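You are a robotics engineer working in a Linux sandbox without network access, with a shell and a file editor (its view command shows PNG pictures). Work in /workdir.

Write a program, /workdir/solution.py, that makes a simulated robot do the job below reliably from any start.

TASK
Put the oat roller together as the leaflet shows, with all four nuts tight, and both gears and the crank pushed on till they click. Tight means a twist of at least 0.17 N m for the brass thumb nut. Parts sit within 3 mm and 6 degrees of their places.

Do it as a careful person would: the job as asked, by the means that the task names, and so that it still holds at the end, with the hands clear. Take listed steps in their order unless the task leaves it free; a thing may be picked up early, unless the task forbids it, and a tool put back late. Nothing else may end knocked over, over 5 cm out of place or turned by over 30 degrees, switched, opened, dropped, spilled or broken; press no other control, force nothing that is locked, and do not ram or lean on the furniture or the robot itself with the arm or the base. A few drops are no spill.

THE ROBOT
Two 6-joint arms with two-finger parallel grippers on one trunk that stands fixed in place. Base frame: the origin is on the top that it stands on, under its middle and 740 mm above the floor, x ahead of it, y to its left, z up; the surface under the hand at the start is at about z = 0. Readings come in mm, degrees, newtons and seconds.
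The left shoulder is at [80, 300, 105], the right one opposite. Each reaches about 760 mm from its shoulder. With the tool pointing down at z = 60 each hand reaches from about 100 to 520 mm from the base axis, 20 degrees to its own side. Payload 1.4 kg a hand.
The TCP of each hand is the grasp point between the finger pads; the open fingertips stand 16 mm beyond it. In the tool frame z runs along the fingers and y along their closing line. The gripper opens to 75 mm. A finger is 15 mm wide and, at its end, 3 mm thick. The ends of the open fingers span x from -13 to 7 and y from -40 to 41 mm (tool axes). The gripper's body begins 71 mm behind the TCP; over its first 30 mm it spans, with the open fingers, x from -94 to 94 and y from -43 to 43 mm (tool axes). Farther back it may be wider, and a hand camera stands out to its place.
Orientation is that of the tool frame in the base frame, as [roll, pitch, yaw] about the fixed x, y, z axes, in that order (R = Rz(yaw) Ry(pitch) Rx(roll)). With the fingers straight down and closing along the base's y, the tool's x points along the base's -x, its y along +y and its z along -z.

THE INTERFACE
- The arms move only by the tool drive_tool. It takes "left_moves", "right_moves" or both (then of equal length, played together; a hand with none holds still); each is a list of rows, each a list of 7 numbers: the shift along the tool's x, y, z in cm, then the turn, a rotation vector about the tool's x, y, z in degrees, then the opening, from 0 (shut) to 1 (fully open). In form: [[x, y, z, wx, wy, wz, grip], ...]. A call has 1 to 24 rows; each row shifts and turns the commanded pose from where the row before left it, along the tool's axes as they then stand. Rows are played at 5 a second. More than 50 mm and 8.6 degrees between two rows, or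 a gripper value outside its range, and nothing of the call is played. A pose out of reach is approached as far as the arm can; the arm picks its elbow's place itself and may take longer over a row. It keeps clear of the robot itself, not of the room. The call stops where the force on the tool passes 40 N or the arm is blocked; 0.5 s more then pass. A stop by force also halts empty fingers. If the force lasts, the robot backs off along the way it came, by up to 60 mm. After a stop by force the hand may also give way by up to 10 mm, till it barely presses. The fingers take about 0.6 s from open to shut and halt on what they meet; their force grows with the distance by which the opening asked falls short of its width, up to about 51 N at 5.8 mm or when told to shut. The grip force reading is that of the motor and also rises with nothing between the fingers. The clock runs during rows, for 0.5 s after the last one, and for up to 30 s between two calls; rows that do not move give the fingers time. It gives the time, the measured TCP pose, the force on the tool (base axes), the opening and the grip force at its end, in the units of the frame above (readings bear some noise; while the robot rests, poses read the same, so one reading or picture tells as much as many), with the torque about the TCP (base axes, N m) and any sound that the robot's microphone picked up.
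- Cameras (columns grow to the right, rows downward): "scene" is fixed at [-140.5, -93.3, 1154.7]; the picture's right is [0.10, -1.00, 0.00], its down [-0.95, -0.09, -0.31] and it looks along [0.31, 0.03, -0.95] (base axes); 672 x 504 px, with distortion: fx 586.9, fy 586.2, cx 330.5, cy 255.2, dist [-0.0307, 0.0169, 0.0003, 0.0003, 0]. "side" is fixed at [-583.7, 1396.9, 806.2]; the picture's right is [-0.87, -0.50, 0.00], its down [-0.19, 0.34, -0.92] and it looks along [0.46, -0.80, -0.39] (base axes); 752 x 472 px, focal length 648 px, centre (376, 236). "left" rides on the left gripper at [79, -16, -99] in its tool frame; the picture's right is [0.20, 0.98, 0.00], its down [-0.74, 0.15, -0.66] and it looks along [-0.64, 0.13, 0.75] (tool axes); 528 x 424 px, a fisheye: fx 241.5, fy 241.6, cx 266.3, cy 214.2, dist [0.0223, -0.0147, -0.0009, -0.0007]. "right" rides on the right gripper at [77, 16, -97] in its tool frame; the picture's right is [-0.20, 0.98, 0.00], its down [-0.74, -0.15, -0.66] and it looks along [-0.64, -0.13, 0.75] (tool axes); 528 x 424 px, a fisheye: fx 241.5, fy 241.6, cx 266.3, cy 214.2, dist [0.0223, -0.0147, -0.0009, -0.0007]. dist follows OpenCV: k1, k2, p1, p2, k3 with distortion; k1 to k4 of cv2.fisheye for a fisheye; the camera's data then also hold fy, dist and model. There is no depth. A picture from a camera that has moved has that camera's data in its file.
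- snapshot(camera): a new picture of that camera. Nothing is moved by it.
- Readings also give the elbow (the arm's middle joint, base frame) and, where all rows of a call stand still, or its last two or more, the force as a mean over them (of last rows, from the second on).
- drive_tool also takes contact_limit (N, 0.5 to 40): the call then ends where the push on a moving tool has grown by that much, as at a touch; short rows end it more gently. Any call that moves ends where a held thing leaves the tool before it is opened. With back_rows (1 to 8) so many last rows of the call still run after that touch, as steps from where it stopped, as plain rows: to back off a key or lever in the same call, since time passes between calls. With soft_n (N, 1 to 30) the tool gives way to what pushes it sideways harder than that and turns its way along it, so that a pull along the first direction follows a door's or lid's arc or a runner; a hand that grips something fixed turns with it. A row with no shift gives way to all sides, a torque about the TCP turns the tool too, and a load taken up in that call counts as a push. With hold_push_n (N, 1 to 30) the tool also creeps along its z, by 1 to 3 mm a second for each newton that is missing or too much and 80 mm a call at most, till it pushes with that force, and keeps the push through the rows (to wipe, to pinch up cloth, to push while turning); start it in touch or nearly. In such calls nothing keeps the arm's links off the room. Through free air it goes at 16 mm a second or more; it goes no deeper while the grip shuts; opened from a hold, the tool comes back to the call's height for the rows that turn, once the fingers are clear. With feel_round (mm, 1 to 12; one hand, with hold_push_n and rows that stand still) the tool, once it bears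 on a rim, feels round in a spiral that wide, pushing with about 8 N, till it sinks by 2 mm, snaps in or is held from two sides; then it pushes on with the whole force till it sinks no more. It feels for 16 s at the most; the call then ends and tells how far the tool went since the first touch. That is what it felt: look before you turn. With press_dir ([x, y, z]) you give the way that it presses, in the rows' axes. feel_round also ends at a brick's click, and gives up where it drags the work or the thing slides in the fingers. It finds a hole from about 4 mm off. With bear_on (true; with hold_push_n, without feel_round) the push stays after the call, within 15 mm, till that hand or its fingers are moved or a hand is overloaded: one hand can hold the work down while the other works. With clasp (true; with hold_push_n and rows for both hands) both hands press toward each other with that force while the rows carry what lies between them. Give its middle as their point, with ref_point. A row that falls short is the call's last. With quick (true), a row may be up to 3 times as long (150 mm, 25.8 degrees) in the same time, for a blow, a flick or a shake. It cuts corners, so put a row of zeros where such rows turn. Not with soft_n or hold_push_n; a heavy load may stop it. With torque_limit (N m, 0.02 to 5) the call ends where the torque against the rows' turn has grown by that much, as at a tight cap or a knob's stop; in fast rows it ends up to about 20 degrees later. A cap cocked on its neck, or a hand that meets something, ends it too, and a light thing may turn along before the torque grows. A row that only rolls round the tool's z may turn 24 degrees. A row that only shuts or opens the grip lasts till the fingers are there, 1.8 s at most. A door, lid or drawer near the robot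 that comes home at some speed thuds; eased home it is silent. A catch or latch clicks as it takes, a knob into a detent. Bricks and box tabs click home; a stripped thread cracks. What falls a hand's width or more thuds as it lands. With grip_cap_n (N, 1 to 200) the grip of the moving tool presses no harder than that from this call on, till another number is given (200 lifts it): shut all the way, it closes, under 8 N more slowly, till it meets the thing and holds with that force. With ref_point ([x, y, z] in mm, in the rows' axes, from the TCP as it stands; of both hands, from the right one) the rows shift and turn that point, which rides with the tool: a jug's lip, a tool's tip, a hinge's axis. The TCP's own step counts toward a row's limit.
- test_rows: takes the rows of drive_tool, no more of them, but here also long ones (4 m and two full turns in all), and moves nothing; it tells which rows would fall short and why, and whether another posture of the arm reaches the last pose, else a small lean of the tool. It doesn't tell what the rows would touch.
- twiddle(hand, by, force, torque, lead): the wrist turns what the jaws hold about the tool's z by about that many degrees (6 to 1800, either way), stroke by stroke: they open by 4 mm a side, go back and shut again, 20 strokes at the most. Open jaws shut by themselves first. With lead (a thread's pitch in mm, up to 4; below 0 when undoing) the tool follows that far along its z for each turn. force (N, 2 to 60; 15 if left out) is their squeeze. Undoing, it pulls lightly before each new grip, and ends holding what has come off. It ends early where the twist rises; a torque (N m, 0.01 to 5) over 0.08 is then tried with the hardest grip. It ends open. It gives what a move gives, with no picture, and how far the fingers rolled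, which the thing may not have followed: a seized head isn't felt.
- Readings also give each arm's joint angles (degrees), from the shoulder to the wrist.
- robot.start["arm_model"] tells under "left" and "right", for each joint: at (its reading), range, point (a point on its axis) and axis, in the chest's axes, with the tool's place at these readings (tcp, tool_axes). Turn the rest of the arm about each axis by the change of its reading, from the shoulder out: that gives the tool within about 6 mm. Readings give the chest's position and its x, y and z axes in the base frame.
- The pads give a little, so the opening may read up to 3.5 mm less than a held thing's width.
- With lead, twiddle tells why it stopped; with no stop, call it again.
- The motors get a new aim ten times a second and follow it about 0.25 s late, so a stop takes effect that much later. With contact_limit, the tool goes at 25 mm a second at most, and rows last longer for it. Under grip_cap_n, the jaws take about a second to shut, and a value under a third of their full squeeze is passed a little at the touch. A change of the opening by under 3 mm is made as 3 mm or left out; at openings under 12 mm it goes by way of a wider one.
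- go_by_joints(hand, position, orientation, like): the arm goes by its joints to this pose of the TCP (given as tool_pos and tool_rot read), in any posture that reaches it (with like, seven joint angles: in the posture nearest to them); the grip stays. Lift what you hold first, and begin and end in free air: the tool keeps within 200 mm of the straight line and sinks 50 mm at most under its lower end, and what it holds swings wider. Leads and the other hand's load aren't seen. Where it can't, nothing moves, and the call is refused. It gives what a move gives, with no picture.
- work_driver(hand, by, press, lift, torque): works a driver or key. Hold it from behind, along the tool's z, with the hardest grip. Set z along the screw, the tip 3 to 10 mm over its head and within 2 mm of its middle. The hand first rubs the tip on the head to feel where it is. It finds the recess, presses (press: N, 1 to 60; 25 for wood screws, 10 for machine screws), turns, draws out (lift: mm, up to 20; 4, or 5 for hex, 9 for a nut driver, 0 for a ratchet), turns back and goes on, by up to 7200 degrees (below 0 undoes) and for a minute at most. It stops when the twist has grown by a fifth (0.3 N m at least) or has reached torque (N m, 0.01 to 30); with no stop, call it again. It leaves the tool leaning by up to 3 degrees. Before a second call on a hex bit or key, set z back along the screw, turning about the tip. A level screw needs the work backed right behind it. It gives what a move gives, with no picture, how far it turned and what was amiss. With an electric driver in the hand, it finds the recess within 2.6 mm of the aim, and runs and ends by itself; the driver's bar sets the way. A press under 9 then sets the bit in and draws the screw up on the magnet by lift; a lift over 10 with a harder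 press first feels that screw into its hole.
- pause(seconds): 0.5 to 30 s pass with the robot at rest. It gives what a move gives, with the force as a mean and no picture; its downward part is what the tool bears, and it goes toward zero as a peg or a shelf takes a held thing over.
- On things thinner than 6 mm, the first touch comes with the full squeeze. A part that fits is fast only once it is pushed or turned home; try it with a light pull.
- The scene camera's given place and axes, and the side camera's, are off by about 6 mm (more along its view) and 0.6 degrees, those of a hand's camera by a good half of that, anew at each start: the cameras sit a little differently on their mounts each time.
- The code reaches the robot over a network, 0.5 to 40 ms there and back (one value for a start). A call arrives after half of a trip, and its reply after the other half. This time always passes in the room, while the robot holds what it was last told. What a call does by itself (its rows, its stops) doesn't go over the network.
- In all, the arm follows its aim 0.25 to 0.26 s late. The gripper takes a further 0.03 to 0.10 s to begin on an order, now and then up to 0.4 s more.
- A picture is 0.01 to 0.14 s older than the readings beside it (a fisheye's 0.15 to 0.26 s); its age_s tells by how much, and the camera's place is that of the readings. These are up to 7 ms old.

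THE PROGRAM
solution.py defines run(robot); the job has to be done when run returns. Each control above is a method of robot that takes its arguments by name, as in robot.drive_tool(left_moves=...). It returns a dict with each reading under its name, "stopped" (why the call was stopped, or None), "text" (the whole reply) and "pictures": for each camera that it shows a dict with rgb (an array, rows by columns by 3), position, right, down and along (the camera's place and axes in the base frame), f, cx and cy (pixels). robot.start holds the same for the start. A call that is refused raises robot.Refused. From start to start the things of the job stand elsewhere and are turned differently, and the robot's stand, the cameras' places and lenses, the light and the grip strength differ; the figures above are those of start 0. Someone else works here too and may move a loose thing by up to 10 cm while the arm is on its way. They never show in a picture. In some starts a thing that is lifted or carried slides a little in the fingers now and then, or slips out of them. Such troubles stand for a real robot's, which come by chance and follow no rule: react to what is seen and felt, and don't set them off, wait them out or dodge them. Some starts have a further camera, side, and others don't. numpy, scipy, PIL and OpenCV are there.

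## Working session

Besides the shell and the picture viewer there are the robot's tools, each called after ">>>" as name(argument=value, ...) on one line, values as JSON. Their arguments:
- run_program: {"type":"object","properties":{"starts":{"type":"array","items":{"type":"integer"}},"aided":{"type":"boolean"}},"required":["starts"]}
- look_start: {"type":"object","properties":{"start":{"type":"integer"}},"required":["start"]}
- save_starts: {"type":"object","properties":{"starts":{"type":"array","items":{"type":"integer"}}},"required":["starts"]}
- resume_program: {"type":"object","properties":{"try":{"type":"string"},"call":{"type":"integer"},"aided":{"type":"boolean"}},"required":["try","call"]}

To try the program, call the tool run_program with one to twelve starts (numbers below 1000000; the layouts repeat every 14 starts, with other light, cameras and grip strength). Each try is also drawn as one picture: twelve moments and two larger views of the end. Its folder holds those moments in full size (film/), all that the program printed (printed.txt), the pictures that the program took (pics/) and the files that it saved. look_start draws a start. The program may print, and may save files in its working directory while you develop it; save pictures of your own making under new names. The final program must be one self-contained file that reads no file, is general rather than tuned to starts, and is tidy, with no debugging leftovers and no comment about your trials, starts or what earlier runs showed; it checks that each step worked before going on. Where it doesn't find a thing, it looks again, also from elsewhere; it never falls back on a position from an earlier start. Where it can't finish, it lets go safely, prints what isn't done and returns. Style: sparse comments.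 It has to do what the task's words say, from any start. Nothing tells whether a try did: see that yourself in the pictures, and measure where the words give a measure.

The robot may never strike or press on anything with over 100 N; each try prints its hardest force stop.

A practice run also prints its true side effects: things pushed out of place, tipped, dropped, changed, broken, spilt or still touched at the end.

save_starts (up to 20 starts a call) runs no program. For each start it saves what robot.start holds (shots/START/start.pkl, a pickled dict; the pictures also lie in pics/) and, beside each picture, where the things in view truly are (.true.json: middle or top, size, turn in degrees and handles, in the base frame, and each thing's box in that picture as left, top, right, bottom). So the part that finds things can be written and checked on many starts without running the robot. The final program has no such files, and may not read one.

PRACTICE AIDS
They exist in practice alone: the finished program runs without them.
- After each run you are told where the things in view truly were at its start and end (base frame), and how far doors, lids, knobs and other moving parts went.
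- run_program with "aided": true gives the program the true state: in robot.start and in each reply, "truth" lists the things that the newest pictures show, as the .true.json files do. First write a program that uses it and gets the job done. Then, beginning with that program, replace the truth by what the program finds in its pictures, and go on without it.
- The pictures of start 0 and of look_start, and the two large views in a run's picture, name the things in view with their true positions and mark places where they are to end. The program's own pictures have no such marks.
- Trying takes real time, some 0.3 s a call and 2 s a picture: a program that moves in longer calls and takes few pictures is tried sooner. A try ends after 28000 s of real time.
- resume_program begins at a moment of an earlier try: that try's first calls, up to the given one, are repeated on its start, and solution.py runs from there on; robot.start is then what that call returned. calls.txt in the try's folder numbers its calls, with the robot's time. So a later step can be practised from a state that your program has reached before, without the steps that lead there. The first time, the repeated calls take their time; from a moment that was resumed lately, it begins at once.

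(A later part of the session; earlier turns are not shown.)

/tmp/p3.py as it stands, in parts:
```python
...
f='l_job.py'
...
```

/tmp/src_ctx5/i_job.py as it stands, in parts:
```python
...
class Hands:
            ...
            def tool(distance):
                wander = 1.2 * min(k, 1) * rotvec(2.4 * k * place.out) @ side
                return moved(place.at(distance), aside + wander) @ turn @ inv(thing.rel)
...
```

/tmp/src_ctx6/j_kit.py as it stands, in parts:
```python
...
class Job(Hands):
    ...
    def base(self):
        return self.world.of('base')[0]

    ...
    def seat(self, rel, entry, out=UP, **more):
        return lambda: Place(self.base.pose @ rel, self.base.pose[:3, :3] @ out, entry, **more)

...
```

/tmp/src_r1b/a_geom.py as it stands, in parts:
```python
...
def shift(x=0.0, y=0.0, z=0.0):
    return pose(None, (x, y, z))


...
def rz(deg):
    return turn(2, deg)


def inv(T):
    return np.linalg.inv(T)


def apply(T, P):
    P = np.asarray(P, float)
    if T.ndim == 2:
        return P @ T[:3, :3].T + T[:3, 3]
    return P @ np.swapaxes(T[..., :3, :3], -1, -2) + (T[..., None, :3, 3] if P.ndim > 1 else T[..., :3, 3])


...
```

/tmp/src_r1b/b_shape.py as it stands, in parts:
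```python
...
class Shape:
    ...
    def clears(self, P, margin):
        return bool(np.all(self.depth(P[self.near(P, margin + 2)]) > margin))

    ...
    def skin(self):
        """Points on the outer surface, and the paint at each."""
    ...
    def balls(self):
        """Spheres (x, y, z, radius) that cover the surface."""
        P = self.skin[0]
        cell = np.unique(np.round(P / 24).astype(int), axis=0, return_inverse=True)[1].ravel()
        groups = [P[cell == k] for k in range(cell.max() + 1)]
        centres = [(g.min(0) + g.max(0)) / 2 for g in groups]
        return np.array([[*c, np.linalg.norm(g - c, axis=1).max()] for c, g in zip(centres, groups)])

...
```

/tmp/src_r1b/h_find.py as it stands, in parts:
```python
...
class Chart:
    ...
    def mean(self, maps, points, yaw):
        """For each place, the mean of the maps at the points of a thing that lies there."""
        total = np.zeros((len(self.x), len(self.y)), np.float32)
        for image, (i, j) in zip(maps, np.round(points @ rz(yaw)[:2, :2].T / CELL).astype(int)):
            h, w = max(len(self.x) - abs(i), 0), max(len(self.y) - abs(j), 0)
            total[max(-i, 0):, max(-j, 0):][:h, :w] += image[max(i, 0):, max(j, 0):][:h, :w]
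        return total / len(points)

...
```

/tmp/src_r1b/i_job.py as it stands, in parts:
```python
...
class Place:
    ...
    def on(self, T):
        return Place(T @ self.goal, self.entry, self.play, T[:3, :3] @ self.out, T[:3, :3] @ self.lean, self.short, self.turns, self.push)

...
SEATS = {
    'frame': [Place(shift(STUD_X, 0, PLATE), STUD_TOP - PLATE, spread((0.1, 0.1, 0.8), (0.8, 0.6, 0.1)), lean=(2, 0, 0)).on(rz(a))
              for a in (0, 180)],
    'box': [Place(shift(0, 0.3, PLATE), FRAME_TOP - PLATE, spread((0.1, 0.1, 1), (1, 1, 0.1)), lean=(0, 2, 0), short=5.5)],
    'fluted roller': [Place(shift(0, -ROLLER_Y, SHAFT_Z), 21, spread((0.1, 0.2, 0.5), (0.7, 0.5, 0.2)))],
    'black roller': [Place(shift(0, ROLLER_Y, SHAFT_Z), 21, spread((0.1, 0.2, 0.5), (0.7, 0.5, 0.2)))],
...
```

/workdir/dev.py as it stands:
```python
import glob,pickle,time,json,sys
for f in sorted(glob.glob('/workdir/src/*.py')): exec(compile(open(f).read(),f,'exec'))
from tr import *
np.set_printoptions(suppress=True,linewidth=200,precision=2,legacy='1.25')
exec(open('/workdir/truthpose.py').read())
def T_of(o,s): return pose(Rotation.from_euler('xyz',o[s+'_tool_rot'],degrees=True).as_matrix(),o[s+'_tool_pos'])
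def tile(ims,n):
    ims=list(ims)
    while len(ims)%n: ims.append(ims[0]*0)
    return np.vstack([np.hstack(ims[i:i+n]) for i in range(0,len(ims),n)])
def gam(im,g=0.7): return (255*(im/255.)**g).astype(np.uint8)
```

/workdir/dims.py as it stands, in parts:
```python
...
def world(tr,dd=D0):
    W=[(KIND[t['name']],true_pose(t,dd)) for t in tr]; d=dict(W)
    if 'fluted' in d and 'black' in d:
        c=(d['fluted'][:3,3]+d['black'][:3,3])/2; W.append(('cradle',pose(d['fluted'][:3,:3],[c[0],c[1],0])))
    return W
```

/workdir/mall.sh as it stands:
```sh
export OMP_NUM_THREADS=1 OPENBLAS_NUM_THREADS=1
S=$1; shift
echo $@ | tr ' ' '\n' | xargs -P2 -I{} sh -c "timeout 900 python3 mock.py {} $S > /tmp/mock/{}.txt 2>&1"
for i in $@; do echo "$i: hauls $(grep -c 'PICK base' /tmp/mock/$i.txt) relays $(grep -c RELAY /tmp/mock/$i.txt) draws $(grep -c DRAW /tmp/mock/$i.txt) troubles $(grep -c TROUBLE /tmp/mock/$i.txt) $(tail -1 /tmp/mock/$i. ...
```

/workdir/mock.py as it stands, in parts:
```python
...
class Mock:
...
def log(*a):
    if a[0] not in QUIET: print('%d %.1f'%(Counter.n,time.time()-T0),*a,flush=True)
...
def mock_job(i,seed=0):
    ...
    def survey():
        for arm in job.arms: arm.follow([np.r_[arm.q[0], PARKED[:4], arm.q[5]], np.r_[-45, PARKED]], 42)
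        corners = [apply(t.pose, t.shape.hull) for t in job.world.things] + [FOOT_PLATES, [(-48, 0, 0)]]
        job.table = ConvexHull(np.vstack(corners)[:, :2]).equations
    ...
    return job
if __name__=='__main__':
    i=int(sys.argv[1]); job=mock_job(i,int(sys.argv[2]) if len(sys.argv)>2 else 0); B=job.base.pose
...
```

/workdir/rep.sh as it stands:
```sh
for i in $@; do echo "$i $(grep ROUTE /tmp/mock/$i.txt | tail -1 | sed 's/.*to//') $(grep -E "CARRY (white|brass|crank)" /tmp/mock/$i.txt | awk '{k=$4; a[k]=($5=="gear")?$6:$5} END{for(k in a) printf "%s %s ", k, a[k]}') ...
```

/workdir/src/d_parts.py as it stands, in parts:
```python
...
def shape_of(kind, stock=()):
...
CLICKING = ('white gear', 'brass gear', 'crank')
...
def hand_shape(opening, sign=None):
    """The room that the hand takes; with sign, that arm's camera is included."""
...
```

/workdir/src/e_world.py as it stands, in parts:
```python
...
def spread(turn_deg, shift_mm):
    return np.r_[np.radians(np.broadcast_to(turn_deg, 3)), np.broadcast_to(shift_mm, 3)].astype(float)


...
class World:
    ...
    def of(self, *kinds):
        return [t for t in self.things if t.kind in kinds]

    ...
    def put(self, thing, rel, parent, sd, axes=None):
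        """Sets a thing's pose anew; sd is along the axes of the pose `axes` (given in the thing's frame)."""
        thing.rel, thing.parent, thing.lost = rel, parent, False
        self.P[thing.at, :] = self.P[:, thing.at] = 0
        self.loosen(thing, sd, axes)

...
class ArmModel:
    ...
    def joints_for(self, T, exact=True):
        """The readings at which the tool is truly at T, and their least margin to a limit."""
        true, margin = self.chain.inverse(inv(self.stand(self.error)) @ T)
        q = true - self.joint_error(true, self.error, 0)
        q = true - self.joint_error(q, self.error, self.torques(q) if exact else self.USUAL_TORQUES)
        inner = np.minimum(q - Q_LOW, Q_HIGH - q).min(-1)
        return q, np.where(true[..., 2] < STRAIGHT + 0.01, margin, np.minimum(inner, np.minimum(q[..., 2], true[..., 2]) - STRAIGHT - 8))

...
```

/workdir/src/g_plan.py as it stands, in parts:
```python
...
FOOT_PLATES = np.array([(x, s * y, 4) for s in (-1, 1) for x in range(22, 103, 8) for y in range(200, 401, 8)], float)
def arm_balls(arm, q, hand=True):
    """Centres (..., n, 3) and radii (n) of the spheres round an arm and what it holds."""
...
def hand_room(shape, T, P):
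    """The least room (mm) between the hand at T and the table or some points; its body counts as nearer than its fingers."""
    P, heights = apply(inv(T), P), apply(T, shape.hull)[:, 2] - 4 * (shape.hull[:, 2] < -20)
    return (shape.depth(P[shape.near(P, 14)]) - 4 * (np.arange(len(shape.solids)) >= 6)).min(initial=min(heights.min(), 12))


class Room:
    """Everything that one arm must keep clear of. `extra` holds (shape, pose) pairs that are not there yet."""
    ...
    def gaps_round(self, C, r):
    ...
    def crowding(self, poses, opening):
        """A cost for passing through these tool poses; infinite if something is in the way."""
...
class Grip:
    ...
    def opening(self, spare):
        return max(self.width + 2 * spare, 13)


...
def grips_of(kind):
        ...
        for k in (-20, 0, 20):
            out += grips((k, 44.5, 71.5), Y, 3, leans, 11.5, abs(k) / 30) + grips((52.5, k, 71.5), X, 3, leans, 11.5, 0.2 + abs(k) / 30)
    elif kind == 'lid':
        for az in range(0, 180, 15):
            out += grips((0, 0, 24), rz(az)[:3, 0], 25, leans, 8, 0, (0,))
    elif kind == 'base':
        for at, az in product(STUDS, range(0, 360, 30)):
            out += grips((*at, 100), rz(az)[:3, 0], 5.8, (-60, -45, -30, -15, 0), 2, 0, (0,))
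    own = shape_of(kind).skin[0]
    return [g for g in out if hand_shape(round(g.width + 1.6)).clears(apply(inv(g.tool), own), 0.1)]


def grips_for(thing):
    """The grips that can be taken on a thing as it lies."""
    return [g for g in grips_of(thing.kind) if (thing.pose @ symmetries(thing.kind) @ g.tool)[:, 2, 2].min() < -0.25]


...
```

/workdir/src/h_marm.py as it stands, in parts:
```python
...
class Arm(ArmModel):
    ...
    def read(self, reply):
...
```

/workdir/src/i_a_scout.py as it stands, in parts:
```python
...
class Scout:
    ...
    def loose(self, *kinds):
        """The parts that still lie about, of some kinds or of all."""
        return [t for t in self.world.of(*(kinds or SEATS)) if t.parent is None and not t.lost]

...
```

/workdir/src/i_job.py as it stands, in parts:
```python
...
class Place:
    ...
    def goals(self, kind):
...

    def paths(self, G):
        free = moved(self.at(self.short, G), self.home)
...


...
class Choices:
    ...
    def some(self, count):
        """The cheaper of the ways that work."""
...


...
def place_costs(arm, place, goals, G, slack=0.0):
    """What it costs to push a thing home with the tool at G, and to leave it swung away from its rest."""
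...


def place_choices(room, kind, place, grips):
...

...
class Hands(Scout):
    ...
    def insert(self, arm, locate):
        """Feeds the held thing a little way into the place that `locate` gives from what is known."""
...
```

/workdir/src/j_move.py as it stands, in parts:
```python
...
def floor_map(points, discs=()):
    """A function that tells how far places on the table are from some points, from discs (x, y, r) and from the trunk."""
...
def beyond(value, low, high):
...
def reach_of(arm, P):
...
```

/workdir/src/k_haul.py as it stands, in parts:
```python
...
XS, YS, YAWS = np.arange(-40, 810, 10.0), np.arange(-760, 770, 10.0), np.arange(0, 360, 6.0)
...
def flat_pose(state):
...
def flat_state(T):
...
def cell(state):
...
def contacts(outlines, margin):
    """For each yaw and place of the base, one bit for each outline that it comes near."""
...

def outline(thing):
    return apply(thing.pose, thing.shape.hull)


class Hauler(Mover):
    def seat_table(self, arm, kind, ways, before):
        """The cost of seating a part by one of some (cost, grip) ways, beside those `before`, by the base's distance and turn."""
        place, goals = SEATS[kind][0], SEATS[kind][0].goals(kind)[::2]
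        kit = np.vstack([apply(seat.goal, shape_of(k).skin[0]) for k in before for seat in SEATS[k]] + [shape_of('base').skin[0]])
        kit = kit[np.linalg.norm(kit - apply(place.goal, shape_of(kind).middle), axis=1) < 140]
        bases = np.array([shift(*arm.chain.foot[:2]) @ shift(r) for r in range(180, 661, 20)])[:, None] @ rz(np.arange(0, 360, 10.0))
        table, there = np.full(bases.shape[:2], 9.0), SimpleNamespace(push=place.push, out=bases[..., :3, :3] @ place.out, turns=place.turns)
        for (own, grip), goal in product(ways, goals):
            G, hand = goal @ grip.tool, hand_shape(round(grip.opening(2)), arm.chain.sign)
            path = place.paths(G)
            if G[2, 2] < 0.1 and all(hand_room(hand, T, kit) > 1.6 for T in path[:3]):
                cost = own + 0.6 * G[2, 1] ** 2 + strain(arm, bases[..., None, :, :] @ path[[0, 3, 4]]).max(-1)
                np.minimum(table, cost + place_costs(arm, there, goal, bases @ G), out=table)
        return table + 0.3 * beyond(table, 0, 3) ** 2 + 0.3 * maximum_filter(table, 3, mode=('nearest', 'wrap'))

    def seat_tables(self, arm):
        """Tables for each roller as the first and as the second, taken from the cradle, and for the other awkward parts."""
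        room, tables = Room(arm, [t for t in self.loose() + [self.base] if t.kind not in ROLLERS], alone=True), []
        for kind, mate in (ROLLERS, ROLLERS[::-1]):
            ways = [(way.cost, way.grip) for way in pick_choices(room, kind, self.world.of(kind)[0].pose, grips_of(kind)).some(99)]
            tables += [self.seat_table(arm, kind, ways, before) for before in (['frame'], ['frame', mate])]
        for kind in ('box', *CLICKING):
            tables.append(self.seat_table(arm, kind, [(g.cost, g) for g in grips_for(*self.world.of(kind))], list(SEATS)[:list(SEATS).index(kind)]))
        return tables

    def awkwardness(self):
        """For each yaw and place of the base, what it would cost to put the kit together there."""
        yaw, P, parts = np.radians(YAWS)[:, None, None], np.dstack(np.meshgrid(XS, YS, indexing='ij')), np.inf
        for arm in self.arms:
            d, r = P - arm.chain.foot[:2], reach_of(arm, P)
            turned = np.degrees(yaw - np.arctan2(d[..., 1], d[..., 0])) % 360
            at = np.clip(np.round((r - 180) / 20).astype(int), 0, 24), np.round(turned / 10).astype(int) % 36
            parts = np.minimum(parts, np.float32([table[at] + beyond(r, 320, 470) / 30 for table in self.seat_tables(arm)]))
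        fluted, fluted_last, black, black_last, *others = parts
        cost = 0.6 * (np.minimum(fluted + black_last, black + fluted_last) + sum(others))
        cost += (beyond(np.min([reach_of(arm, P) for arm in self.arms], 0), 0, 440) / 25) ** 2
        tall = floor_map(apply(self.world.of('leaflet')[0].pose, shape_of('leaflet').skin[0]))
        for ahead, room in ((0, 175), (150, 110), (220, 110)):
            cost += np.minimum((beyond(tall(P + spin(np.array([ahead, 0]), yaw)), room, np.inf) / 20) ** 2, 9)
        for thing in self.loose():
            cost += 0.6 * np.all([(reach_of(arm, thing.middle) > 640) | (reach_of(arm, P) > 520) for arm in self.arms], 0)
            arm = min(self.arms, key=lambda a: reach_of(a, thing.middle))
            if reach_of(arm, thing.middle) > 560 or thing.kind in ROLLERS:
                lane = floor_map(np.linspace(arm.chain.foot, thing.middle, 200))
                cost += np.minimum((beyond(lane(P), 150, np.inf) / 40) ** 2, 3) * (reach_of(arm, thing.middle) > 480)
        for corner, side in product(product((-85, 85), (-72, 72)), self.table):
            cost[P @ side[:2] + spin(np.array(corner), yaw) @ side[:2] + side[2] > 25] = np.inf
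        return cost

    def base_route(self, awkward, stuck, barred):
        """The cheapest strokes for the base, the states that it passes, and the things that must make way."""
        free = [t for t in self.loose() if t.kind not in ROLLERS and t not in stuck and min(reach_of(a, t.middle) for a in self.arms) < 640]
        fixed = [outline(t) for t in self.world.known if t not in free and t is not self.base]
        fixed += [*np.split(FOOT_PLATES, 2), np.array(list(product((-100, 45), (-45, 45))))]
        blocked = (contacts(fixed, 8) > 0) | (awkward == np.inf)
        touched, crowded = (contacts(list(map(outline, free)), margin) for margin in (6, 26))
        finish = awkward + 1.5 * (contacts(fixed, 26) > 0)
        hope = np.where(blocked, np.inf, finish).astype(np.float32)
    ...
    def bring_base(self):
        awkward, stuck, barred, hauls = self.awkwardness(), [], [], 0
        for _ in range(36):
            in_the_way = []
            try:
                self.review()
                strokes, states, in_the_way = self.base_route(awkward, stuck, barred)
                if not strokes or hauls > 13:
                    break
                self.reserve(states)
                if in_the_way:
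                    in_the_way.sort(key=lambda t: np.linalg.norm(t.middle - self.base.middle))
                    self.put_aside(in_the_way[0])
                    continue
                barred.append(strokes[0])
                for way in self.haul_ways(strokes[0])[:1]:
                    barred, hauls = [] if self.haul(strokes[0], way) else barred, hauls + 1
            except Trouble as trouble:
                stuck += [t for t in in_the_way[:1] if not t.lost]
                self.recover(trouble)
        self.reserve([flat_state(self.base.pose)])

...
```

```bash
cd /workdir; export OMP_NUM_THREADS=1 OPENBLAS_NUM_THREADS=1; python3 - <<'E'
import sys; sys.path.insert(0,'/workdir'); from ed import *
sub('src/k_haul.py',"all(hand_room(hand, T, kit) > 1.6 for T in path[:3])","all(hand_room(hand, T, kit) > 2 for T in path)")
sub('src/k_haul.py',"""        tall = floor_map(""","""        cost += (beyond(np.linalg.norm(P, axis=-1), 255, np.inf) / 25) ** 2
        tall = floor_map(""")
E
time sh mall.sh 5 0 2 7 9 3 4 6 8; sh rep.sh 0 2 7 9 3 4 6 8
```

```text
0: hauls 5 relays 4 draws 0 troubles 0 DONE pics 171 rows 3766 calls 405 cpu 52
2: hauls 5 relays 6 draws 0 troubles 6 FAILED the brass gear cannot be brought to its place pics 159 rows 3637 calls 374 cpu 52
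7: hauls 5 relays 4 draws 0 troubles 0 DONE pics 171 rows 3851 calls 404 cpu 49
9: hauls 3 relays 5 draws 0 troubles 6 FAILED the brass gear cannot be brought to its place pics 145 rows 3336 calls 345 cpu 43
3: hauls 5 relays 45 draws 0 troubles 6 FAILED the white gear cannot be brought to its place pics 242 rows 4314 calls 506 cpu 304
4: hauls 2 relays 5 draws 0 troubles 0 DONE pics 165 rows 3534 calls 380 cpu 50
6: hauls 4 relays 8 draws 5 troubles 0 DONE pics 208 rows 4331 calls 472 cpu 57
8: hauls 5 relays 7 draws 7 troubles 0 DONE pics 211 rows 4455 calls 488 cpu 67
0  [ 337.67  -57.09 -160.76] 8.7 7.5 [] white 3.5 crank 2.3 brass 2.5  14.99  [ 40.  -0. -55.] 
2  [295.88  68.86 164.96] 9.1 8.9 [] white 1.6   
7  [312.72  33.18 150.92] 10.8 10.1 [] white 2.1 crank 2.8 brass 2.7  22.50  [ 40.  -0. -55.] 
9  [229.7   30.29 126.29] 11.5 10.0 [] white 2.5   
3  [254.69  59.91 126.82] 10.4 8.9 [] white 0.9   
4  [375.84 -19.66 179.01] 9.3 8.9 [] white 1.3 crank 3.1 brass 1.9  22.50  [ 40.  -0. -55.] 
6  [304.68 -72.74 140.12] 13.6 11.2 [] white 2.6 crank 3.2 brass 3.8  29.99  [ 40.  -0. -55.] 
8  [325.76 -71.41 145.74] 14.6 12.7 [] white 1.9 crank 2.9 brass 2.9  29.99  [ 40.  -0. -55.] 
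real	6m41.167s
user	11m8.342s
sys	0m5.075s
```

```bash
cd /workdir; for i in 2 9 3; do echo "== $i"; grep -nE "ROUTE" /tmp/mock/$i.txt | tail -1 | cut -c1-220; grep -nE "white gear|brass gear|TROUBLE" /tmp/mock/$i.txt | cut -c1-170 | head -14; done
```

```text
== 2
27:92 27.5 ROUTE 9.1 [] from [295.88  68.86 164.96] to [295.88  68.86 164.96] 9.1 8.9 []
75:358 46.5 FETCH white gear [3.1] [2.2, 2.7, 2.7]
76:358 46.5 PICK white gear right [ 103. -523.    0.] tool z [-0.29 -0.4  -0.87] x [ 0.51  0.7  -0.5 ] centre [0. 0. 9.] cost 0.6 3.06 6
77:364 46.7 CARRY white gear 1.6 tool z [ 0.93  0.11 -0.35]
78:371 49.0 FETCH brass gear [] []
79:371 49.2 TROUBLE Trouble('the brass gear cannot be brought to its place') 
80:372 49.6 FETCH brass gear [] []
81:372 49.8 TROUBLE Trouble('the brass gear cannot be brought to its place') 
82:373 50.1 FETCH brass gear [] []
83:373 50.4 TROUBLE Trouble('the brass gear cannot be brought to its place') 
84:374 50.7 FETCH brass gear [] []
85:374 50.9 TROUBLE Trouble('the brass gear cannot be brought to its place') 
86:374 51.3 FETCH brass gear [] []
87:374 51.5 TROUBLE Trouble('the brass gear cannot be brought to its place') 
88:374 51.9 FETCH brass gear [] []
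== 9
19:63 19.1 ROUTE 11.5 [] from [229.7   30.29 126.29] to [229.7   30.29 126.29] 11.5 10.0 []
63:317 39.8 FETCH white gear [] [3.1, 3.4, 3.4]
64:317 40.6 RELAY white gear [ 511. -211.    6.] 8 5 [ 292. -168.]
65:317 40.6 PICK white gear right [ 511. -211.    0.] tool z [ 0.26  0.01 -0.97] x [-0.97 -0.03 -0.26] centre [0. 0. 9.] cost 0.37 1.09 6
66:324 40.7 CARRY white gear 0.6 tool z [ 0.22  0.14 -0.97]
67:329 41.0 FETCH white gear [4.2] [3.1, 3.4, 3.4]
68:329 41.0 PICK white gear left [ 292. -168.    0.] tool z [-0.34 -0.37 -0.87] x [-0.59 -0.63  0.5 ] centre [0. 0. 9.] cost 0.6 4.15 6
69:335 41.1 CARRY white gear 2.5 tool z [ 0.8  -0.49 -0.35]
70:342 41.8 FETCH brass gear [] []
71:342 41.9 TROUBLE Trouble('the brass gear cannot be brought to its place') 
72:343 42.1 FETCH brass gear [] []
73:343 42.2 TROUBLE Trouble('the brass gear cannot be brought to its place') 
74:344 42.4 FETCH brass gear [] []
75:344 42.5 TROUBLE Trouble('the brass gear cannot be brought to its place') 
76:345 42.7 FETCH brass gear [] []
== 3
19:69 24.2 ROUTE 10.4 [] from [254.69  59.91 126.82] to [254.69  59.91 126.82] 10.4 8.9 []
63:315 46.3 FETCH white gear [] [3.6, 4.8]
64:315 56.2 RELAY white gear [ 424. -619.    6.] 7 2 None
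65:315 56.5 RELAY white gear [ 424. -619.    6.] 7 0 [ 268. -168.]
66:315 56.5 PICK white gear right [ 424. -619.    0.] tool z [ 0.09 -0.24 -0.97] x [-0.33  0.91 -0.26] centre [0. 0. 9.] cost 0.37 1.21 6
67:321 56.7 CARRY white gear 0.6 tool z [ 0.21  0.15 -0.97]
68:327 57.3 FETCH white gear [] [3.6, 4.8]
69:327 66.8 RELAY white gear [ 268. -168.    6.] 15 2 None
70:327 67.3 RELAY white gear [ 268. -168.    6.] 15 0 [412. -96.]
71:327 67.3 PICK white gear right [ 268. -168.    0.] tool z [ 0.21  0.15 -0.97] x [-0.79 -0.55 -0.26] centre [0. 0. 9.] cost 0.37 1.0 6
72:332 67.4 CARRY white gear 0.6 tool z [ 0.21  0.15 -0.97]
73:337 67.7 FETCH white gear [] [3.6, 4.8]
74:337 76.5 RELAY white gear [412. -96.   6.] 13 2 None
75:337 76.9 RELAY white gear [412. -96.   6.] 13 0 [ 268. -168.]
76:337 76.9 PICK white gear right [412. -96.   0.] tool z [ 0.21  0.15 -0.97] x [-0.79 -0.55 -0.26] centre [0. 0. 9.] cost 0.37 1.02 6
```

```bash
cd /workdir; export OMP_NUM_THREADS=1 OPENBLAS_NUM_THREADS=1; cat > /tmp/w8.py <<'E'
exec(open('/workdir/mock.py').read().split("if __name__")[0])
def go(L,x,y,yaw,kind):
  job=mock_job(L,5); W=job.world; job.survey(); cr=W.of(kind)[0]
  before=list(SEATS)[:list(SEATS).index(kind)]
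  B=shift(x,y)@rz(yaw); job.base.rel=B
  for k in before:
        for t,s in zip(W.of(k),SEATS[k]): W.put(t,s.goal,job.base,spread(1,1))
  gs=grips_for(cr); place=SEATS[kind][0]
  kit = np.vstack([apply(seat.goal, shape_of(k).skin[0]) for k in before for seat in SEATS[k]] + [shape_of('base').skin[0]])
  print('==',L,kind)
  for a in job.arms:
    room=Room(a,job.loose()+W.of('cradle'),alone=True); n=0
    for (i,g),(j,goal) in product(enumerate(gs),enumerate(place.goals(kind))):
      G=goal@g.tool; path=place.paths(G); hand=hand_shape(round(g.opening(2)),a.chain.sign)
      s=a.joints_for(B@path,False)[1]
      if G[2,2]<0.1 and s.min()>3:
        hr=[hand_room(hand,T,kit) for T in path]
        if min(hr)>1 and n<6:
          n+=1
          C,r=arm_balls(a,a.joints_for(B@path,False)[0],False); gp=room.gaps_round(C,r)
          cov=hand.balls; dd=min((cdist(room.balls[:,:3],apply(T,cov[:,:3]))-room.balls[:,3:]-cov[:,3]).min() for T in B@path)
          print(a.side,i,j,'cost %.1f'%g.cost,np.round(hr,1),'margin',np.round(s.min()),'pc',np.round(place_costs(a,place.on(B),B@goal,B@G),1),'crowd %.1f'%room.crowding(B@path,g.opening(2)),'link %.0f(%d)'%(gp.min(),gp.min(0).argmin()),'fixed %.0f'%dd,np.round(G[:3,2],2),np.round(G[:3,0],2))
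go(2,296,69,165,'brass gear'); go(9,230,30,126,'brass gear'); go(3,255,60,127,'white gear')
E
python3 /tmp/w8.py
```

```text
== 2 brass gear
left 13 22 cost 1.0 [ 1.7 11.3 11.3 12.  12. ] margin 4.0 pc 2.4 crowd inf link -1(12) fixed 0 [-0.71  0.61 -0.35] [ 0.71  0.61 -0.35]
right 0 0 cost 0.3 [ 1.8  9.3  6.5 12.  12. ] margin 7.0 pc 0.4 crowd inf link -30(11) fixed 9 [-0.87 -0.5  -0.  ] [-0.5   0.87 -0.  ]
right 0 1 cost 0.3 [ 1.2  8.8  3.7 12.  12. ] margin 9.0 pc 0.4 crowd inf link -3(11) fixed 16 [-0.87 -0.48 -0.13] [-0.5   0.84  0.22]
right 5 0 cost 1.3 [ 2.3 10.2  2.6  7.6 12. ] margin 8.0 pc 2.0 crowd inf link -27(12) fixed -29 [-0.57 -0.82 -0.  ] [-0.82  0.57 -0.  ]
right 6 0 cost 1.0 [ 2.6 11.1  4.1 10.6 12. ] margin 13.0 pc 1.4 crowd inf link -32(12) fixed -31 [-0.68 -0.73 -0.  ] [-0.73  0.68 -0.  ]
right 6 1 cost 1.0 [ 1.   9.6  2.  10.6 12. ] margin 26.0 pc 1.4 crowd inf link -15(12) fixed -15 [-0.68 -0.71 -0.19] [-0.73  0.66  0.18]
right 7 0 cost 0.8 [ 3.  10.3  5.2 12.  12. ] margin 17.0 pc 0.9 crowd inf link -35(11) fixed -26 [-0.77 -0.64 -0.  ] [-0.64  0.77 -0.  ]
== 9 brass gear
left 4 22 cost 0.3 [ 1.8  8.5 11.3 12.  12. ] margin 8.0 pc 1.0 crowd inf link 20(0) fixed -1 [-0.87  0.43 -0.25] [ 0.5   0.75 -0.43]
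left 12 22 cost 0.6 [ 3.  11.3 11.3 12.  12. ] margin 8.0 pc 0.9 crowd inf link 20(0) fixed -4 [-0.87  0.43 -0.25] [ 0.5   0.75 -0.43]
left 13 22 cost 1.0 [ 1.7 11.3 11.3 12.  12. ] margin 16.0 pc 1.6 crowd inf link 20(0) fixed -7 [-0.71  0.61 -0.35] [ 0.71  0.61 -0.35]
left 13 23 cost 1.0 [ 1.3 11.1 11.1 12.  12. ] margin 6.0 pc 0.7 crowd inf link 19(14) fixed -7 [-0.71  0.68 -0.18] [ 0.71  0.68 -0.18]
== 3 white gear
left 3 17 cost 0.1 [ 1.5  1.9  3.8 12.   8.4] margin 4.0 pc 1.4 crowd inf link -4(12) fixed 0 [-0.97 -0.07 -0.25] [ 0.26 -0.25 -0.93]
left 4 13 cost 0.3 [ 1.8  7.  12.  12.  12. ] margin 9.0 pc 0.7 crowd inf link 20(0) fixed -0 [-0.87 -0.48 -0.13] [ 0.5  -0.84 -0.22]
left 4 14 cost 0.3 [ 1.5  7.1 12.  12.  12. ] margin 14.0 pc 0.9 crowd inf link 20(0) fixed 1 [-0.87 -0.43 -0.25] [ 0.5  -0.75 -0.43]
left 4 15 cost 0.3 [ 1.5  7.1 12.  12.  12. ] margin 17.0 pc 1.5 crowd 1.5 link 20(0) fixed 1 [-0.87 -0.35 -0.35] [ 0.5  -0.61 -0.61]
left 4 16 cost 0.3 [ 1.8  3.8  9.1 12.  11.6] margin 18.0 pc 2.3 crowd 1.6 link 20(0) fixed 1 [-0.87 -0.25 -0.43] [ 0.5  -0.43 -0.75]
left 4 17 cost 0.3 [ 1.8  2.8  5.5 12.   8.4] margin 18.0 pc 3.2 crowd inf link 20(0) fixed 1 [-0.87 -0.13 -0.48] [ 0.5  -0.22 -0.84]
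```

```bash
cd /workdir; export OMP_NUM_THREADS=1 OPENBLAS_NUM_THREADS=1; python3 - <<'E'
import sys; sys.path.insert(0,'/workdir'); from ed import *
sub('src/k_haul.py',"if G[2, 2] < 0.1 and","if G[2, 2] < -0.15 and")
sub('src/k_haul.py',"shape_of('leaflet').skin[0]))\n","shape_of('leaflet').skin[0]), [(*a.chain.foot[:2], 52) for a in self.arms])\n")
sub('src/k_haul.py',"""def outline(thing):
    return apply(thing.pose, thing.shape.hull)
""","""def outline(thing):
    return apply(thing.pose, thing.shape.hull)


def earlier(kind):
    return list(SEATS)[:list(SEATS).index(kind)]


def kit_of(kinds, T=np.eye(4)):
    return [(shape_of('base'), T)] + [(shape_of(kind), T @ seat.goal) for kind in kinds for seat in SEATS[kind]]
""")
sub('src/k_haul.py',"""np.vstack([apply(seat.goal, shape_of(k).skin[0]) for k in before for seat in SEATS[k]] + [shape_of('base').skin[0]])""","""np.vstack([apply(T, shape.skin[0]) for shape, T in kit_of(before)])""")
sub('src/k_haul.py',"list(SEATS)[:list(SEATS).index(kind)]))\n        return tables","earlier(kind)))\n        return tables")
sub('src/k_haul.py',"""    def base_route(self""","""    def hindrance(self, state):
        \"\"\"How much harder than is usual the parts that go on sideways would be to fit, with the base at a state.\"\"\"
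        T, skip, total = flat_pose(state), [self.base] + self.loose(), 0
        for kind in CLICKING:
            rooms, grips = [Room(arm, skip, kit_of(earlier(kind), T), True, -1.0) for arm in self.arms], grips_for(*self.world.of(kind))
            costs = sorted(way.cost for room in rooms for way in place_choices(room, kind, SEATS[kind][0].on(T), grips).some(4))
            total += beyond(np.mean((costs + [9, 7])[:2]), 0, 4.5)
            log('HINDRANCE', kind, state * [1, 1, 57.3], np.round(costs[:3], 1))  #D
        return total

    def settled_route(self, awkward, stuck, barred):
        \"\"\"A route for the base whose end has been tried out in detail; what is learnt goes into `awkward`.\"\"\"
        for _ in range(12):
            route = self.base_route(awkward, stuck, barred)
            end = route[1][-1]
            if self.tried_ends[cell(end)]:
                break
            extra, turn = self.hindrance(end), (YAWS - np.degrees(end[2]) + 180) % 360 - 180
            apart = np.sqrt((turn[:, None, None] / 14) ** 2 + ((XS[:, None] - end[0]) / 45) ** 2 + ((YS - end[1]) / 45) ** 2)
            awkward += extra * np.exp(-apart ** 2)
            self.tried_ends |= apart < 0.3
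            if extra < 0.6:
                break
        return route

    def base_route(self""")
sub('src/k_haul.py',"""self.awkwardness(), [], [], 0
""","""self.awkwardness(), [], [], 0
        self.tried_ends = np.zeros(awkward.shape, bool)
""")
sub('src/k_haul.py',"in_the_way = self.base_route(awkward","in_the_way = self.settled_route(awkward")
E
time sh mall.sh 5 2 9 3 0 7 1; sh rep.sh 2 9 3 0 7 1; grep -E "HIND|ROUTE" /tmp/mock/9.txt | cut -c1-200
```

```text
2: hauls 5 relays 47 draws 0 troubles 6 FAILED the box cannot be brought to its place pics 179 rows 2419 calls 330 cpu 116
9: hauls 3 relays 6 draws 2 troubles 0 DONE pics 181 rows 3963 calls 424 cpu 44
3: hauls 2 relays 5 draws 0 troubles 0 DONE pics 165 rows 3720 calls 389 cpu 47
0: hauls 5 relays 4 draws 0 troubles 0 DONE pics 171 rows 3701 calls 401 cpu 58
7: hauls 5 relays 5 draws 0 troubles 0 DONE pics 177 rows 3915 calls 416 cpu 48
1: hauls 2 relays 2 draws 0 troubles 0 DONE pics 147 rows 3375 calls 347 cpu 50
2  [341.88 -66.41 146.19] 12.6 12.0 []   
9  [247.45 -14.4  122.79] 13.7 12.8 [] white 3.1 crank 3.8 brass 3.2  44.99  [ 40.  -0. -55.] 
3  [ 326.45 -103.01  150.7 ] 13.1 11.9 [] white 1.6 crank 3.6 brass 2.8  37.50  [ 40.  -0. -55.] 
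0  [ 342.36  -71.14 -164.57] 8.8 8.6 [] white 3.5 crank 2.5 brass 2.3  22.49  [ 40.  -0. -55.] 
7  [304.81  19.99 132.67] 13.1 12.9 [] white 2.3 crank 2.7 brass 3.1  30.00  [ 40.  -0. -55.] 
1  [ 326.88  128.26 -131.17] 10.8 8.3 [] white 2.2 crank 2.3 brass 2.0  15.00  [ 40.  -0. -55.] 
2 7.4 ROUTE 20.7 [104, 74, 75] from [ 326. -174.   47.] to [250.88 -10.07 121.4 ] 13.2 12.8 ['frame', 'frame', 'nut']
2 7.5 HINDRANCE white gear [250.88 -10.07 121.4 ] [3.  3.9 3.9]
2 7.6 HINDRANCE brass gear [250.88 -10.07 121.4 ] [3.4 4.3]
2 8.2 HINDRANCE crank [250.88 -10.07 121.4 ] [4.9 5.  6.5]
13 10.7 ROUTE 19.7 [104, 74, 75] from [ 326. -174.   47.] to [250.88 -10.07 121.4 ] 13.7 12.8 ['frame', 'nut']
24 12.7 ROUTE 18.2 [101, 80, 18] from [ 326. -174.   47.] to [247.45 -14.4  122.79] 13.7 12.8 ['frame']
36 14.0 ROUTE 16.7 [101, 80, 18] from [ 326. -174.   47.] to [247.45 -14.4  122.79] 13.7 12.8 []
45 14.9 ROUTE 15.7 [80, 18] from [252.89 -96.38  72.41] to [247.45 -14.4  122.79] 13.7 12.8 []
54 15.4 ROUTE 14.7 [18] from [211.01 -25.81 111.93] to [247.45 -14.4  122.79] 13.7 12.8 []
63 15.9 ROUTE 13.7 [] from [247.45 -14.4  122.79] to [247.45 -14.4  122.79] 13.7 12.8 []
real	3m21.982s
user	6m0.547s
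sys	0m3.228s
```

```bash
cd /workdir; grep -E "ROUTE" /tmp/mock/2.txt | tail -1 | cut -c1-200; grep -A12 -m1 "FETCH box" /tmp/mock/2.txt | cut -c1-200; cat > /tmp/w9.py <<'E'
exec(open('/workdir/mock.py').read().split("if __name__")[0])
job=mock_job(2,5); W=job.world; job.survey(); t=W.of('box')[0]
for st in ((342,-66,146),(326,-103,151),(305,20,133)):
  T=shift(st[0],st[1])@rz(st[2])
  for a in job.arms:
    room=Room(a,[job.base]+job.loose(),kit_of(['frame'],T),True)
    print(st,a.side,[(round(w.cost,1),w.grip.centre.tolist(),np.round(w.grip.tool[:3,2],2).tolist()) for w in place_choices(room,'box',SEATS['box'][0].on(T),grips_for(t)).some(3)])
E
python3 /tmp/w9.py
```

```text
94 27.3 ROUTE 12.6 [] from [341.88 -66.41 146.19] to [341.88 -66.41 146.19] 12.6 12.0 []
134 29.6 FETCH box [] [3.0, 3.5]
134 32.5 RELAY box [436. 216.  20.] 8 2 None
134 32.7 RELAY box [436. 216.  20.] 8 0 [285. 258.]
134 32.7 PICK box left [429. 222.   0.] tool z [ 0.2  -0.17 -0.97] x [-0.74  0.62 -0.26] centre [-26.8   0.   35.5] cost 0.67 1.2 6
140 32.9 CARRY box 0.3 tool z [ 0.2   0.17 -0.97]
145 33.2 FETCH box [] [3.0, 3.5]
145 36.1 RELAY box [292. 264.  20.] 13 2 None
145 36.2 RELAY box [292. 264.  20.] 13 0 [438. 207.]
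145 36.2 PICK box left [285. 258.   0.] tool z [ 0.  0. -1.] x [-0.77 -0.64  0.  ] centre [  0.  -70.5  22. ] cost 0.0 0.7 6
150 36.5 CARRY box 0.4 tool z [ 0. -0. -1.]
155 36.8 FETCH box [] [3.0, 3.5]
155 39.7 RELAY box [436. 216.  20.] 10 2 None
155 39.8 RELAY box [436. 216.  20.] 10 0 [285. 258.]
(342, -66, 146) left [(3.0, [1.8, -56.2, 36.5], [-0.34, -0.0, -0.94])]
(342, -66, 146) right []
(326, -103, 151) left [(1.0, [0.0, -70.5, 22.0], [0.0, 0.5, -0.87]), (1.1, [0.0, -70.5, 22.0], [0.0, 0.71, -0.71]), (1.5, [0.0, -70.5, 22.0], [-0.0, 0.73, -0.68])]
(326, -103, 151) right [(3.9, [1.8, 56.2, 36.5], [-0.34, -0.0, -0.94])]
(305, 20, 133) left [(2.7, [1.8, -56.2, 36.5], [-0.34, -0.0, -0.94]), (2.8, [1.8, 56.2, 36.5], [-0.34, -0.0, -0.94])]
(305, 20, 133) right []
```

```bash
cd /workdir; export OMP_NUM_THREADS=1 OPENBLAS_NUM_THREADS=1; grep -n "def clears" -A8 src/b_shape.py; python3 - <<'E'
import sys; sys.path.insert(0,'/workdir'); from ed import *
sub('src/g_plan.py',"""    own = shape_of(kind).skin[0]
    return [g for g in out if hand_shape(round(g.width + 1.6)).clears(apply(inv(g.tool), own), 0.1)]""","""    own = shape_of(kind).skin[0]

    def clear(grip, opening, margin):
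        return hand_shape(round(opening)).clears(apply(inv(grip.tool), own), margin)

    return [g for g in out if clear(g, g.width + 1.6, 0.1) and (clear(g, g.opening(6), 1) or clear(g, g.opening(3), 1))]""")
sub('src/k_haul.py',"""        for kind in CLICKING:
            rooms""","""        for kind in ('box', *CLICKING):
            rooms""")
sub('src/k_haul.py',"0, 4.5)\n","0, 4.5 if kind in CLICKING else 2.5)\n")
sub('src/k_haul.py',"the parts that go on sideways would","the awkward parts would")
E
cat > /tmp/w10.py <<'E'
exec(open('/workdir/mock.py').read().split("if __name__")[0])
for k in list(SEATS)+['base']: print(k,len(grips_of(k)))
print([(g.centre.tolist(),np.round(g.tool[:3,2],2).tolist()) for g in grips_of('box')])
E
python3 /tmp/w10.py;  time sh mall.sh 5 2 5 10 11 12 13; sh rep.sh 2 5 10 11 12 13
```

```text
73:    def clears(self, P, margin):
74-        return bool(np.all(self.depth(P[self.near(P, margin + 2)]) > margin))
75-
76-    def done(self):
77-        self.boxes = np.array([(corners.min(0), corners.max(0)) for corners in self.corners])
78-        self.planes = np.vstack(self.solids)
79-        self.first = np.cumsum([0] + [len(s) for s in self.solids[:-1]])
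80-        self.hull = np.vstack(self.corners)
81-        self.middle = (self.hull.min(0) + self.hull.max(0)) / 2
frame 86
box 46
fluted roller 122
black roller 122
bar 72
nut 14
white gear 14
brass gear 14
crank 55
hopper 73
lid 108
base 240
[([0.0, -70.5, 22.0], [0.0, 0.0, -1.0]), ([0.0, -70.5, 22.0], [0.0, 0.26, -0.97]), ([0.0, -70.5, 22.0], [0.0, 0.5, -0.87]), ([0.0, -74.5, 23.0], [0.0, -0.26, -0.97]), ([0.0, -74.5, 23.0], [0.0, 0.0, -1.0]), ([0.0, -74.5, 23.0], [0.0, 0.26, -0.97]), ([0.0, -74.5, 23.0], [0.0, 0.5, -0.87]), ([0.0, -74.5, 23.0], [0.0, 0.71, -0.71]), ([0.0, -74.5, 23.0], [-0.0, 0.82, -0.57]), ([0.0, -74.5, 23.0], [-0.0, 0.73, -0.68]), ([0.0, -74.5, 23.0], [-0.0, 0.64, -0.77]), ([0.0, -74.5, 23.0], [-0.0, 0.5, -0.87]), ([-26.8, 0.0, 35.5], [0.0, -0.82, -0.57]), ([-26.8, 0.0, 35.5], [0.0, -0.73, -0.68]), ([-26.8, 0.0, 35.5], [0.0, -0.64, -0.77]), ([-26.8, 0.0, 35.5], [0.0, -0.5, -0.87]), ([-26.8, 0.0, 35.5], [0.0, -0.26, -0.97]), ([-26.8, 0.0, 35.5], [0.0, 0.0, -1.0]), ([-26.8, 0.0, 35.5], [0.0, 0.26, -0.97]), ([-26.8, 0.0, 35.5], [0.0, 0.5, -0.87]), ([-26.8, 0.0, 35.5], [-0.0, 0.82, -0.57]), ([-26.8, 0.0, 35.5], [-0.0, 0.73, -0.68]), ([-26.8, 0.0, 35.5], [-0.0, 0.64, -0.77]), ([-26.8, 0.0, 35.5], [-0.0, 0.5, -0.87]), ([-26.8, 0.0, 35.5], [-0.0, 0.26, -0.97]), ([-26.8, 0.0, 35.5], [0.0, 0.0, -1.0]), ([-26.8, 0.0, 35.5], [0.0, -0.26, -0.97]), ([-26.8, 0.0, 35.5], [0.0, -0.5, -0.87]), ([26.8, 0.0, 35.5], [0.0, -0.82, -0.57]), ([26.8, 0.0, 35.5], [0.0, -0.73, -0.68]), ([26.8, 0.0, 35.5], [0.0, -0.64, -0.77]), ([26.8, 0.0, 35.5], [0.0, -0.5, -0.87]), ([26.8, 0.0, 35.5], [0.0, -0.26, -0.97]), ([26.8, 0.0, 35.5], [0.0, 0.0, -1.0]), ([26.8, 0.0, 35.5], [0.0, 0.26, -0.97]), ([26.8, 0.0, 35.5], [0.0, 0.5, -0.87]), ([26.8, 0.0, 35.5], [-0.0, 0.82, -0.57]), ([26.8,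 0.0, 35.5], [-0.0, 0.73, -0.68]), ([26.8, 0.0, 35.5], [-0.0, 0.64, -0.77]), ([26.8, 0.0, 35.5], [-0.0, 0.5, -0.87]), ([26.8, 0.0, 35.5], [-0.0, 0.26, -0.97]), ([26.8, 0.0, 35.5], [0.0, 0.0, -1.0]), ([26.8, 0.0, 35.5], [0.0, -0.26, -0.97]), ([26.8, 0.0, 35.5], [0.0, -0.5, -0.87]), ([-1.8, 56.2, 36.5], [0.34, 0.0, -0.94]), ([1.8, 56.2, 36.5], [-0.34, -0.0, -0.94])]
2: hauls 5 relays 6 draws 0 troubles 0 DONE pics 183 rows 3992 calls 425 cpu 84
5: hauls 3 relays 3 draws 0 troubles 0 DONE pics 157 rows 3429 calls 366 cpu 46
10: hauls 5 relays 8 draws 5 troubles 0 DONE pics 211 rows 4389 calls 476 cpu 115
11: hauls 5 relays 5 draws 0 troubles 6 FAILED the black roller cannot be brought to its place pics 85 rows 1318 calls 161 cpu 82
12: hauls 3 relays 6 draws 7 troubles 0 DONE pics 199 rows 4191 calls 446 cpu 77
13: hauls 3 relays 5 draws 4 troubles 1 DONE pics 183 rows 3970 calls 424 cpu 65
2  [ 332.61 -114.58  151.71] 17.0 12.3 [] white 1.5 crank 4.2 brass 2.9  37.49  [ 40.  -0. -55.] 
5  [ 328.58   -9.17 -158.74] 10.3 10.1 [] white 2.8 crank 2.4 brass 2.1  22.49  [ 40.  -0. -55.] 
10  [301.71  69.21 151.32] 18.3 17.7 [] white 2.1 crank 2.9 brass 2.9  29.99  [ 40.  -0. -55.] 
11  [ 343.8  -102.7   150.99] 19.2 17.4 []   
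12  [218.54 107.22 -31.69] 19.6 18.0 [] white 2.9 crank 4.5 brass 2.3  44.99  [ 40.  -0. -55.] 
13  [339.14 -52.54 155.15] 15.9 13.9 [] white 1.6 crank 3.8 brass 2.6  37.49  [ 40.  -0. -55.] 
real	3m59.147s
user	7m36.888s
sys	0m9.686s
```

```bash
cd /workdir; export OMP_NUM_THREADS=1 OPENBLAS_NUM_THREADS=1; cat > /tmp/w11.py <<'E'
exec(open('/workdir/mock.py').read().split("if __name__")[0])
for L in map(int,sys.argv[1:]):
  job=mock_job(L,5); job.survey(); self=job
  yaw, P, parts = np.radians(YAWS)[:, None, None], np.dstack(np.meshgrid(XS, YS, indexing='ij')), np.inf
  for arm in self.arms:
    d, r = P - arm.chain.foot[:2], reach_of(arm, P)
    turned = np.degrees(yaw - np.arctan2(d[..., 1], d[..., 0])) % 360
    at = np.clip(np.round((r - 180) / 20).astype(int), 0, 24), np.round(turned / 10).astype(int) % 36
    parts = np.minimum(parts, np.float32([table[at] + beyond(r, 320, 470) / 30 for table in self.seat_tables(arm)]))
  aw=job.awkwardness(); print('L',L,'cradle',np.round(flat_state(job.world.of('cradle')[0].pose)*[1,1,57.3]),'leaflet',np.round(flat_state(job.world.of('leaflet')[0].pose)*[1,1,57.3]),'base',np.round(flat_state(job.base.pose)*[1,1,57.3]))
  fixed=[outline(t) for t in job.world.known if t.kind in ('cradle','leaflet')]+[*np.split(FOOT_PLATES, 2)]
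  aw[contacts(fixed,8)>0]=99
  for k in range(0,60,4):
    i,j=np.unravel_index(aw[k].argmin(),aw[k].shape); p=parts[:,k,i,j]
    print('%4d (%4d,%4d) %.1f rest %.1f'%(YAWS[k],XS[i],YS[j],aw[k,i,j],aw[k,i,j]-0.6*(min(p[0]+p[3],p[1]+p[2])+p[4:].sum())),np.round(p,1))
E
python3 /tmp/w11.py 11 12 10; grep -E "FETCH|ORDER" /tmp/mock/11.txt | cut -c1-150
```

```text
L 11 cradle [ 451. -545.  -72.] leaflet [468.  18.  44.] base [ 288. -434. -157.]
   0 ( 230, -90) 28.7 rest 2.8 [ 3.   4.1  3.1  4.9  3.3  6.3 22.5  3.9]
  24 ( 240, -90) 36.0 rest 10.6 [ 2.8  3.7  2.8  5.4  6.2  3.1 22.5  3.9]
  48 ( 180, 150) 37.9 rest 5.9 [ 1.3  2.2  1.4  5.8  4.  15.  22.5  8.4]
  72 ( 180,-120) 32.6 rest 4.0 [ 4.9 22.5  5.   8.7 22.5  2.3  5.1  4.3]
  96 ( 220,  20) 17.5 rest 3.4 [ 1.3 22.5  1.4  2.3  4.9  5.7  5.3  4. ]
 120 ( 260, -10) 13.6 rest 1.6 [ 1.3 22.5  1.4  2.4  5.   3.6  3.9  3.7]
 144 ( 320, -80) 14.3 rest 1.3 [ 1.8 22.5  2.1  3.   5.3  1.7  5.3  4.6]
 168 ( 210, 100) 20.6 rest 7.2 [ 1.7 22.5  2.   2.6  3.7  2.6  7.2  4.3]
 192 ( 290,-100) 28.8 rest 1.3 [10.4 10.4 22.5 22.5  1.3  2.5  2.6  6.5]
 216 ( 510,-290) 23.5 rest 4.4 [6.1 6.1 5.8 5.8 4.  1.5 4.7 9.9]
 240 ( 330, -80) 22.7 rest 1.4 [ 8.4  8.4  6.   6.   1.3  1.8  7.3 10.5]
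 264 ( 410,-180) 22.3 rest 1.4 [ 3.2  3.2  2.8  3.1  1.4  2.5  2.5 22.5]
 288 ( 270, -40) 22.4 rest 1.2 [ 3.2  3.2  3.1  3.1  1.5  2.5  2.5 22.5]
 312 ( 210,   0) 18.9 rest 4.8 [3.2 3.2 2.7 3.1 1.4 4.5 2.6 9. ]
 336 ( 190,  80) 21.4 rest 9.4 [2.3 3.  2.2 3.1 1.4 4.6 2.7 6.1]
L 12 cradle [ 487. -379.  -16.] leaflet [421. 149.  46.] base [ 338. -169.  -45.]
   0 ( 230, -70) 27.1 rest 2.1 [ 2.5  3.5  2.4  7.4  2.8  6.5 22.5  3.9]
  24 ( 240, -90) 27.7 rest 2.5 [ 2.8  3.6  2.7  8.8  6.2  3.1 22.5  3.9]
  48 ( 250,-130) 39.8 rest 2.4 [ 3.5 22.5  3.5  7.1 22.5  2.4 22.5  4.3]
  72 ( 180,-120) 33.1 rest 4.5 [ 4.8 22.5  4.9  8.7 22.5  2.3  5.1  4.3]
  96 ( 220,  20) 18.4 rest 4.4 [ 1.3 22.5  1.3  2.1  4.9  5.7  5.3  4. ]
 120 ( 260, -10) 13.9 rest 2.1 [ 1.3 22.5  1.3  2.3  5.   3.6  3.9  3.7]
 144 ( 280,  30) 14.1 rest 2.1 [ 1.4 22.5  1.4  2.3  2.   2.6  7.8  4. ]
 168 ( 230, 100) 14.9 rest 2.2 [ 1.8 22.5  1.8  2.4  3.3  2.6  6.8  4.2]
 192 ( 360, -50) 27.2 rest 1.8 [22.5 22.5  8.9  8.9  1.4  2.5  2.5  4.5]
 216 ( 220, -10) 33.5 rest 5.0 [22.5 22.5  8.3  8.3  1.4  3.9  5.8  5.8]
 240 ( 350, -30) 31.5 rest 1.8 [22.5 22.5  9.9  9.9  1.3  1.8  7.2  6.8]
 264 ( 470,-170) 28.7 rest 4.8 [ 4.9  4.9  6.2  6.2  1.4  2.4  2.4 22.5]
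 288 ( 410, -80) 23.8 rest 1.9 [ 2.2  2.9  2.7  6.1  1.4  4.5  2.6 22.5]
 312 ( 290,  40) 23.9 rest 1.9 [ 2.2  2.9  2.7  6.1  1.4  4.5  2.6 22.5]
 336 ( 200, 110) 15.8 rest 3.0 [2.2 2.8 2.7 6.1 1.4 4.5 2.5 7.4]
L 10 cradle [ 606. -367.  -24.] leaflet [492. 141.  49.] base [ 481. -222.  -42.]
   0 ( 230, -70) 26.9 rest 1.5 [ 2.5  4.1  2.6 22.5  2.8  6.5 22.5  3.9]
  24 ( 250, -50) 24.2 rest 1.3 [ 1.5  2.6  1.6 22.5  4.3  3.2 22.5  4. ]
  48 ( 290,-110) 35.9 rest 1.4 [ 2.  22.5  2.1  3.8 22.5  2.4 22.5  4.3]
  72 ( 180,-120) 32.6 rest 3.9 [ 4.9 22.5  5.   8.8 22.5  2.3  5.1  4.3]
  96 ( 220,  20) 17.9 rest 3.4 [ 1.3 22.5  1.4  2.8  4.9  5.7  5.3  4. ]
 120 ( 260, -10) 14.0 rest 1.5 [ 1.4 22.5  1.5  3.2  5.   3.6  3.9  3.7]
 144 ( 280,  30) 14.4 rest 1.5 [ 2.  22.5  2.2  3.1  2.   2.6  7.8  4. ]
 168 ( 240, 100) 14.9 rest 1.3 [ 3.  22.5  3.3  3.3  3.1  2.6  6.6  4.2]
 192 ( 390, -20) 34.5 rest 1.2 [22.5 22.5 22.5 22.5  1.4  2.3  2.5  4.2]
 216 ( 390, -10) 34.8 rest 1.2 [22.5 22.5 22.5 22.5  1.3  3.4  2.5  3.9]
 240 ( 470,-480) 29.9 rest 5.7 [ 3.3  3.3  6.2 22.5  1.4  4.5  2.5 22.5]
 264 ( 490,-240) 30.8 rest 6.6 [ 3.3  3.3  6.2 22.5  1.4  4.5  2.5 22.5]
 288 ( 430, -80) 25.4 rest 1.2 [ 3.3  3.3  6.2 22.5  1.4  4.5  2.5 22.5]
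 312 ( 300,  60) 25.4 rest 1.2 [ 3.3  3.3  6.2 22.5  1.4  4.5  2.5 22.5]
 336 ( 200, 130) 17.5 rest 1.7 [ 3.2  3.2  6.1 22.5  1.4  4.5  2.5  8.6]
91 47.0 FETCH frame [3.3, 3.4] [0.9, 0.9, 1.0]
105 47.7 FETCH frame [] [1.0, 1.0, 1.1]
115 48.9 FETCH frame [2.4] [1.0, 1.0, 1.1]
130 49.4 FETCH box [3.2] [1.5, 2.4, 3.7]
144 51.7 ORDER ('fluted roller', 'black roller') [2.3, []]
144 52.4 ORDER ('black roller', 'fluted roller') [3.1, []]
144 53.0 FETCH fluted roller [2.3] [0.5, 0.6, 0.7]
159 55.9 FETCH black roller [] [1.8, 1.8, 2.1]
160 60.5 FETCH black roller [] [1.8, 1.8, 2.1]
161 65.1 FETCH black roller [] [1.8, 1.8, 2.1]
161 69.8 FETCH black roller [] [1.8, 1.8, 2.1]
161 74.8 FETCH black roller [] [1.8, 1.8, 2.1]
161 79.6 FETCH black roller [] [1.8, 1.8, 2.1]
```

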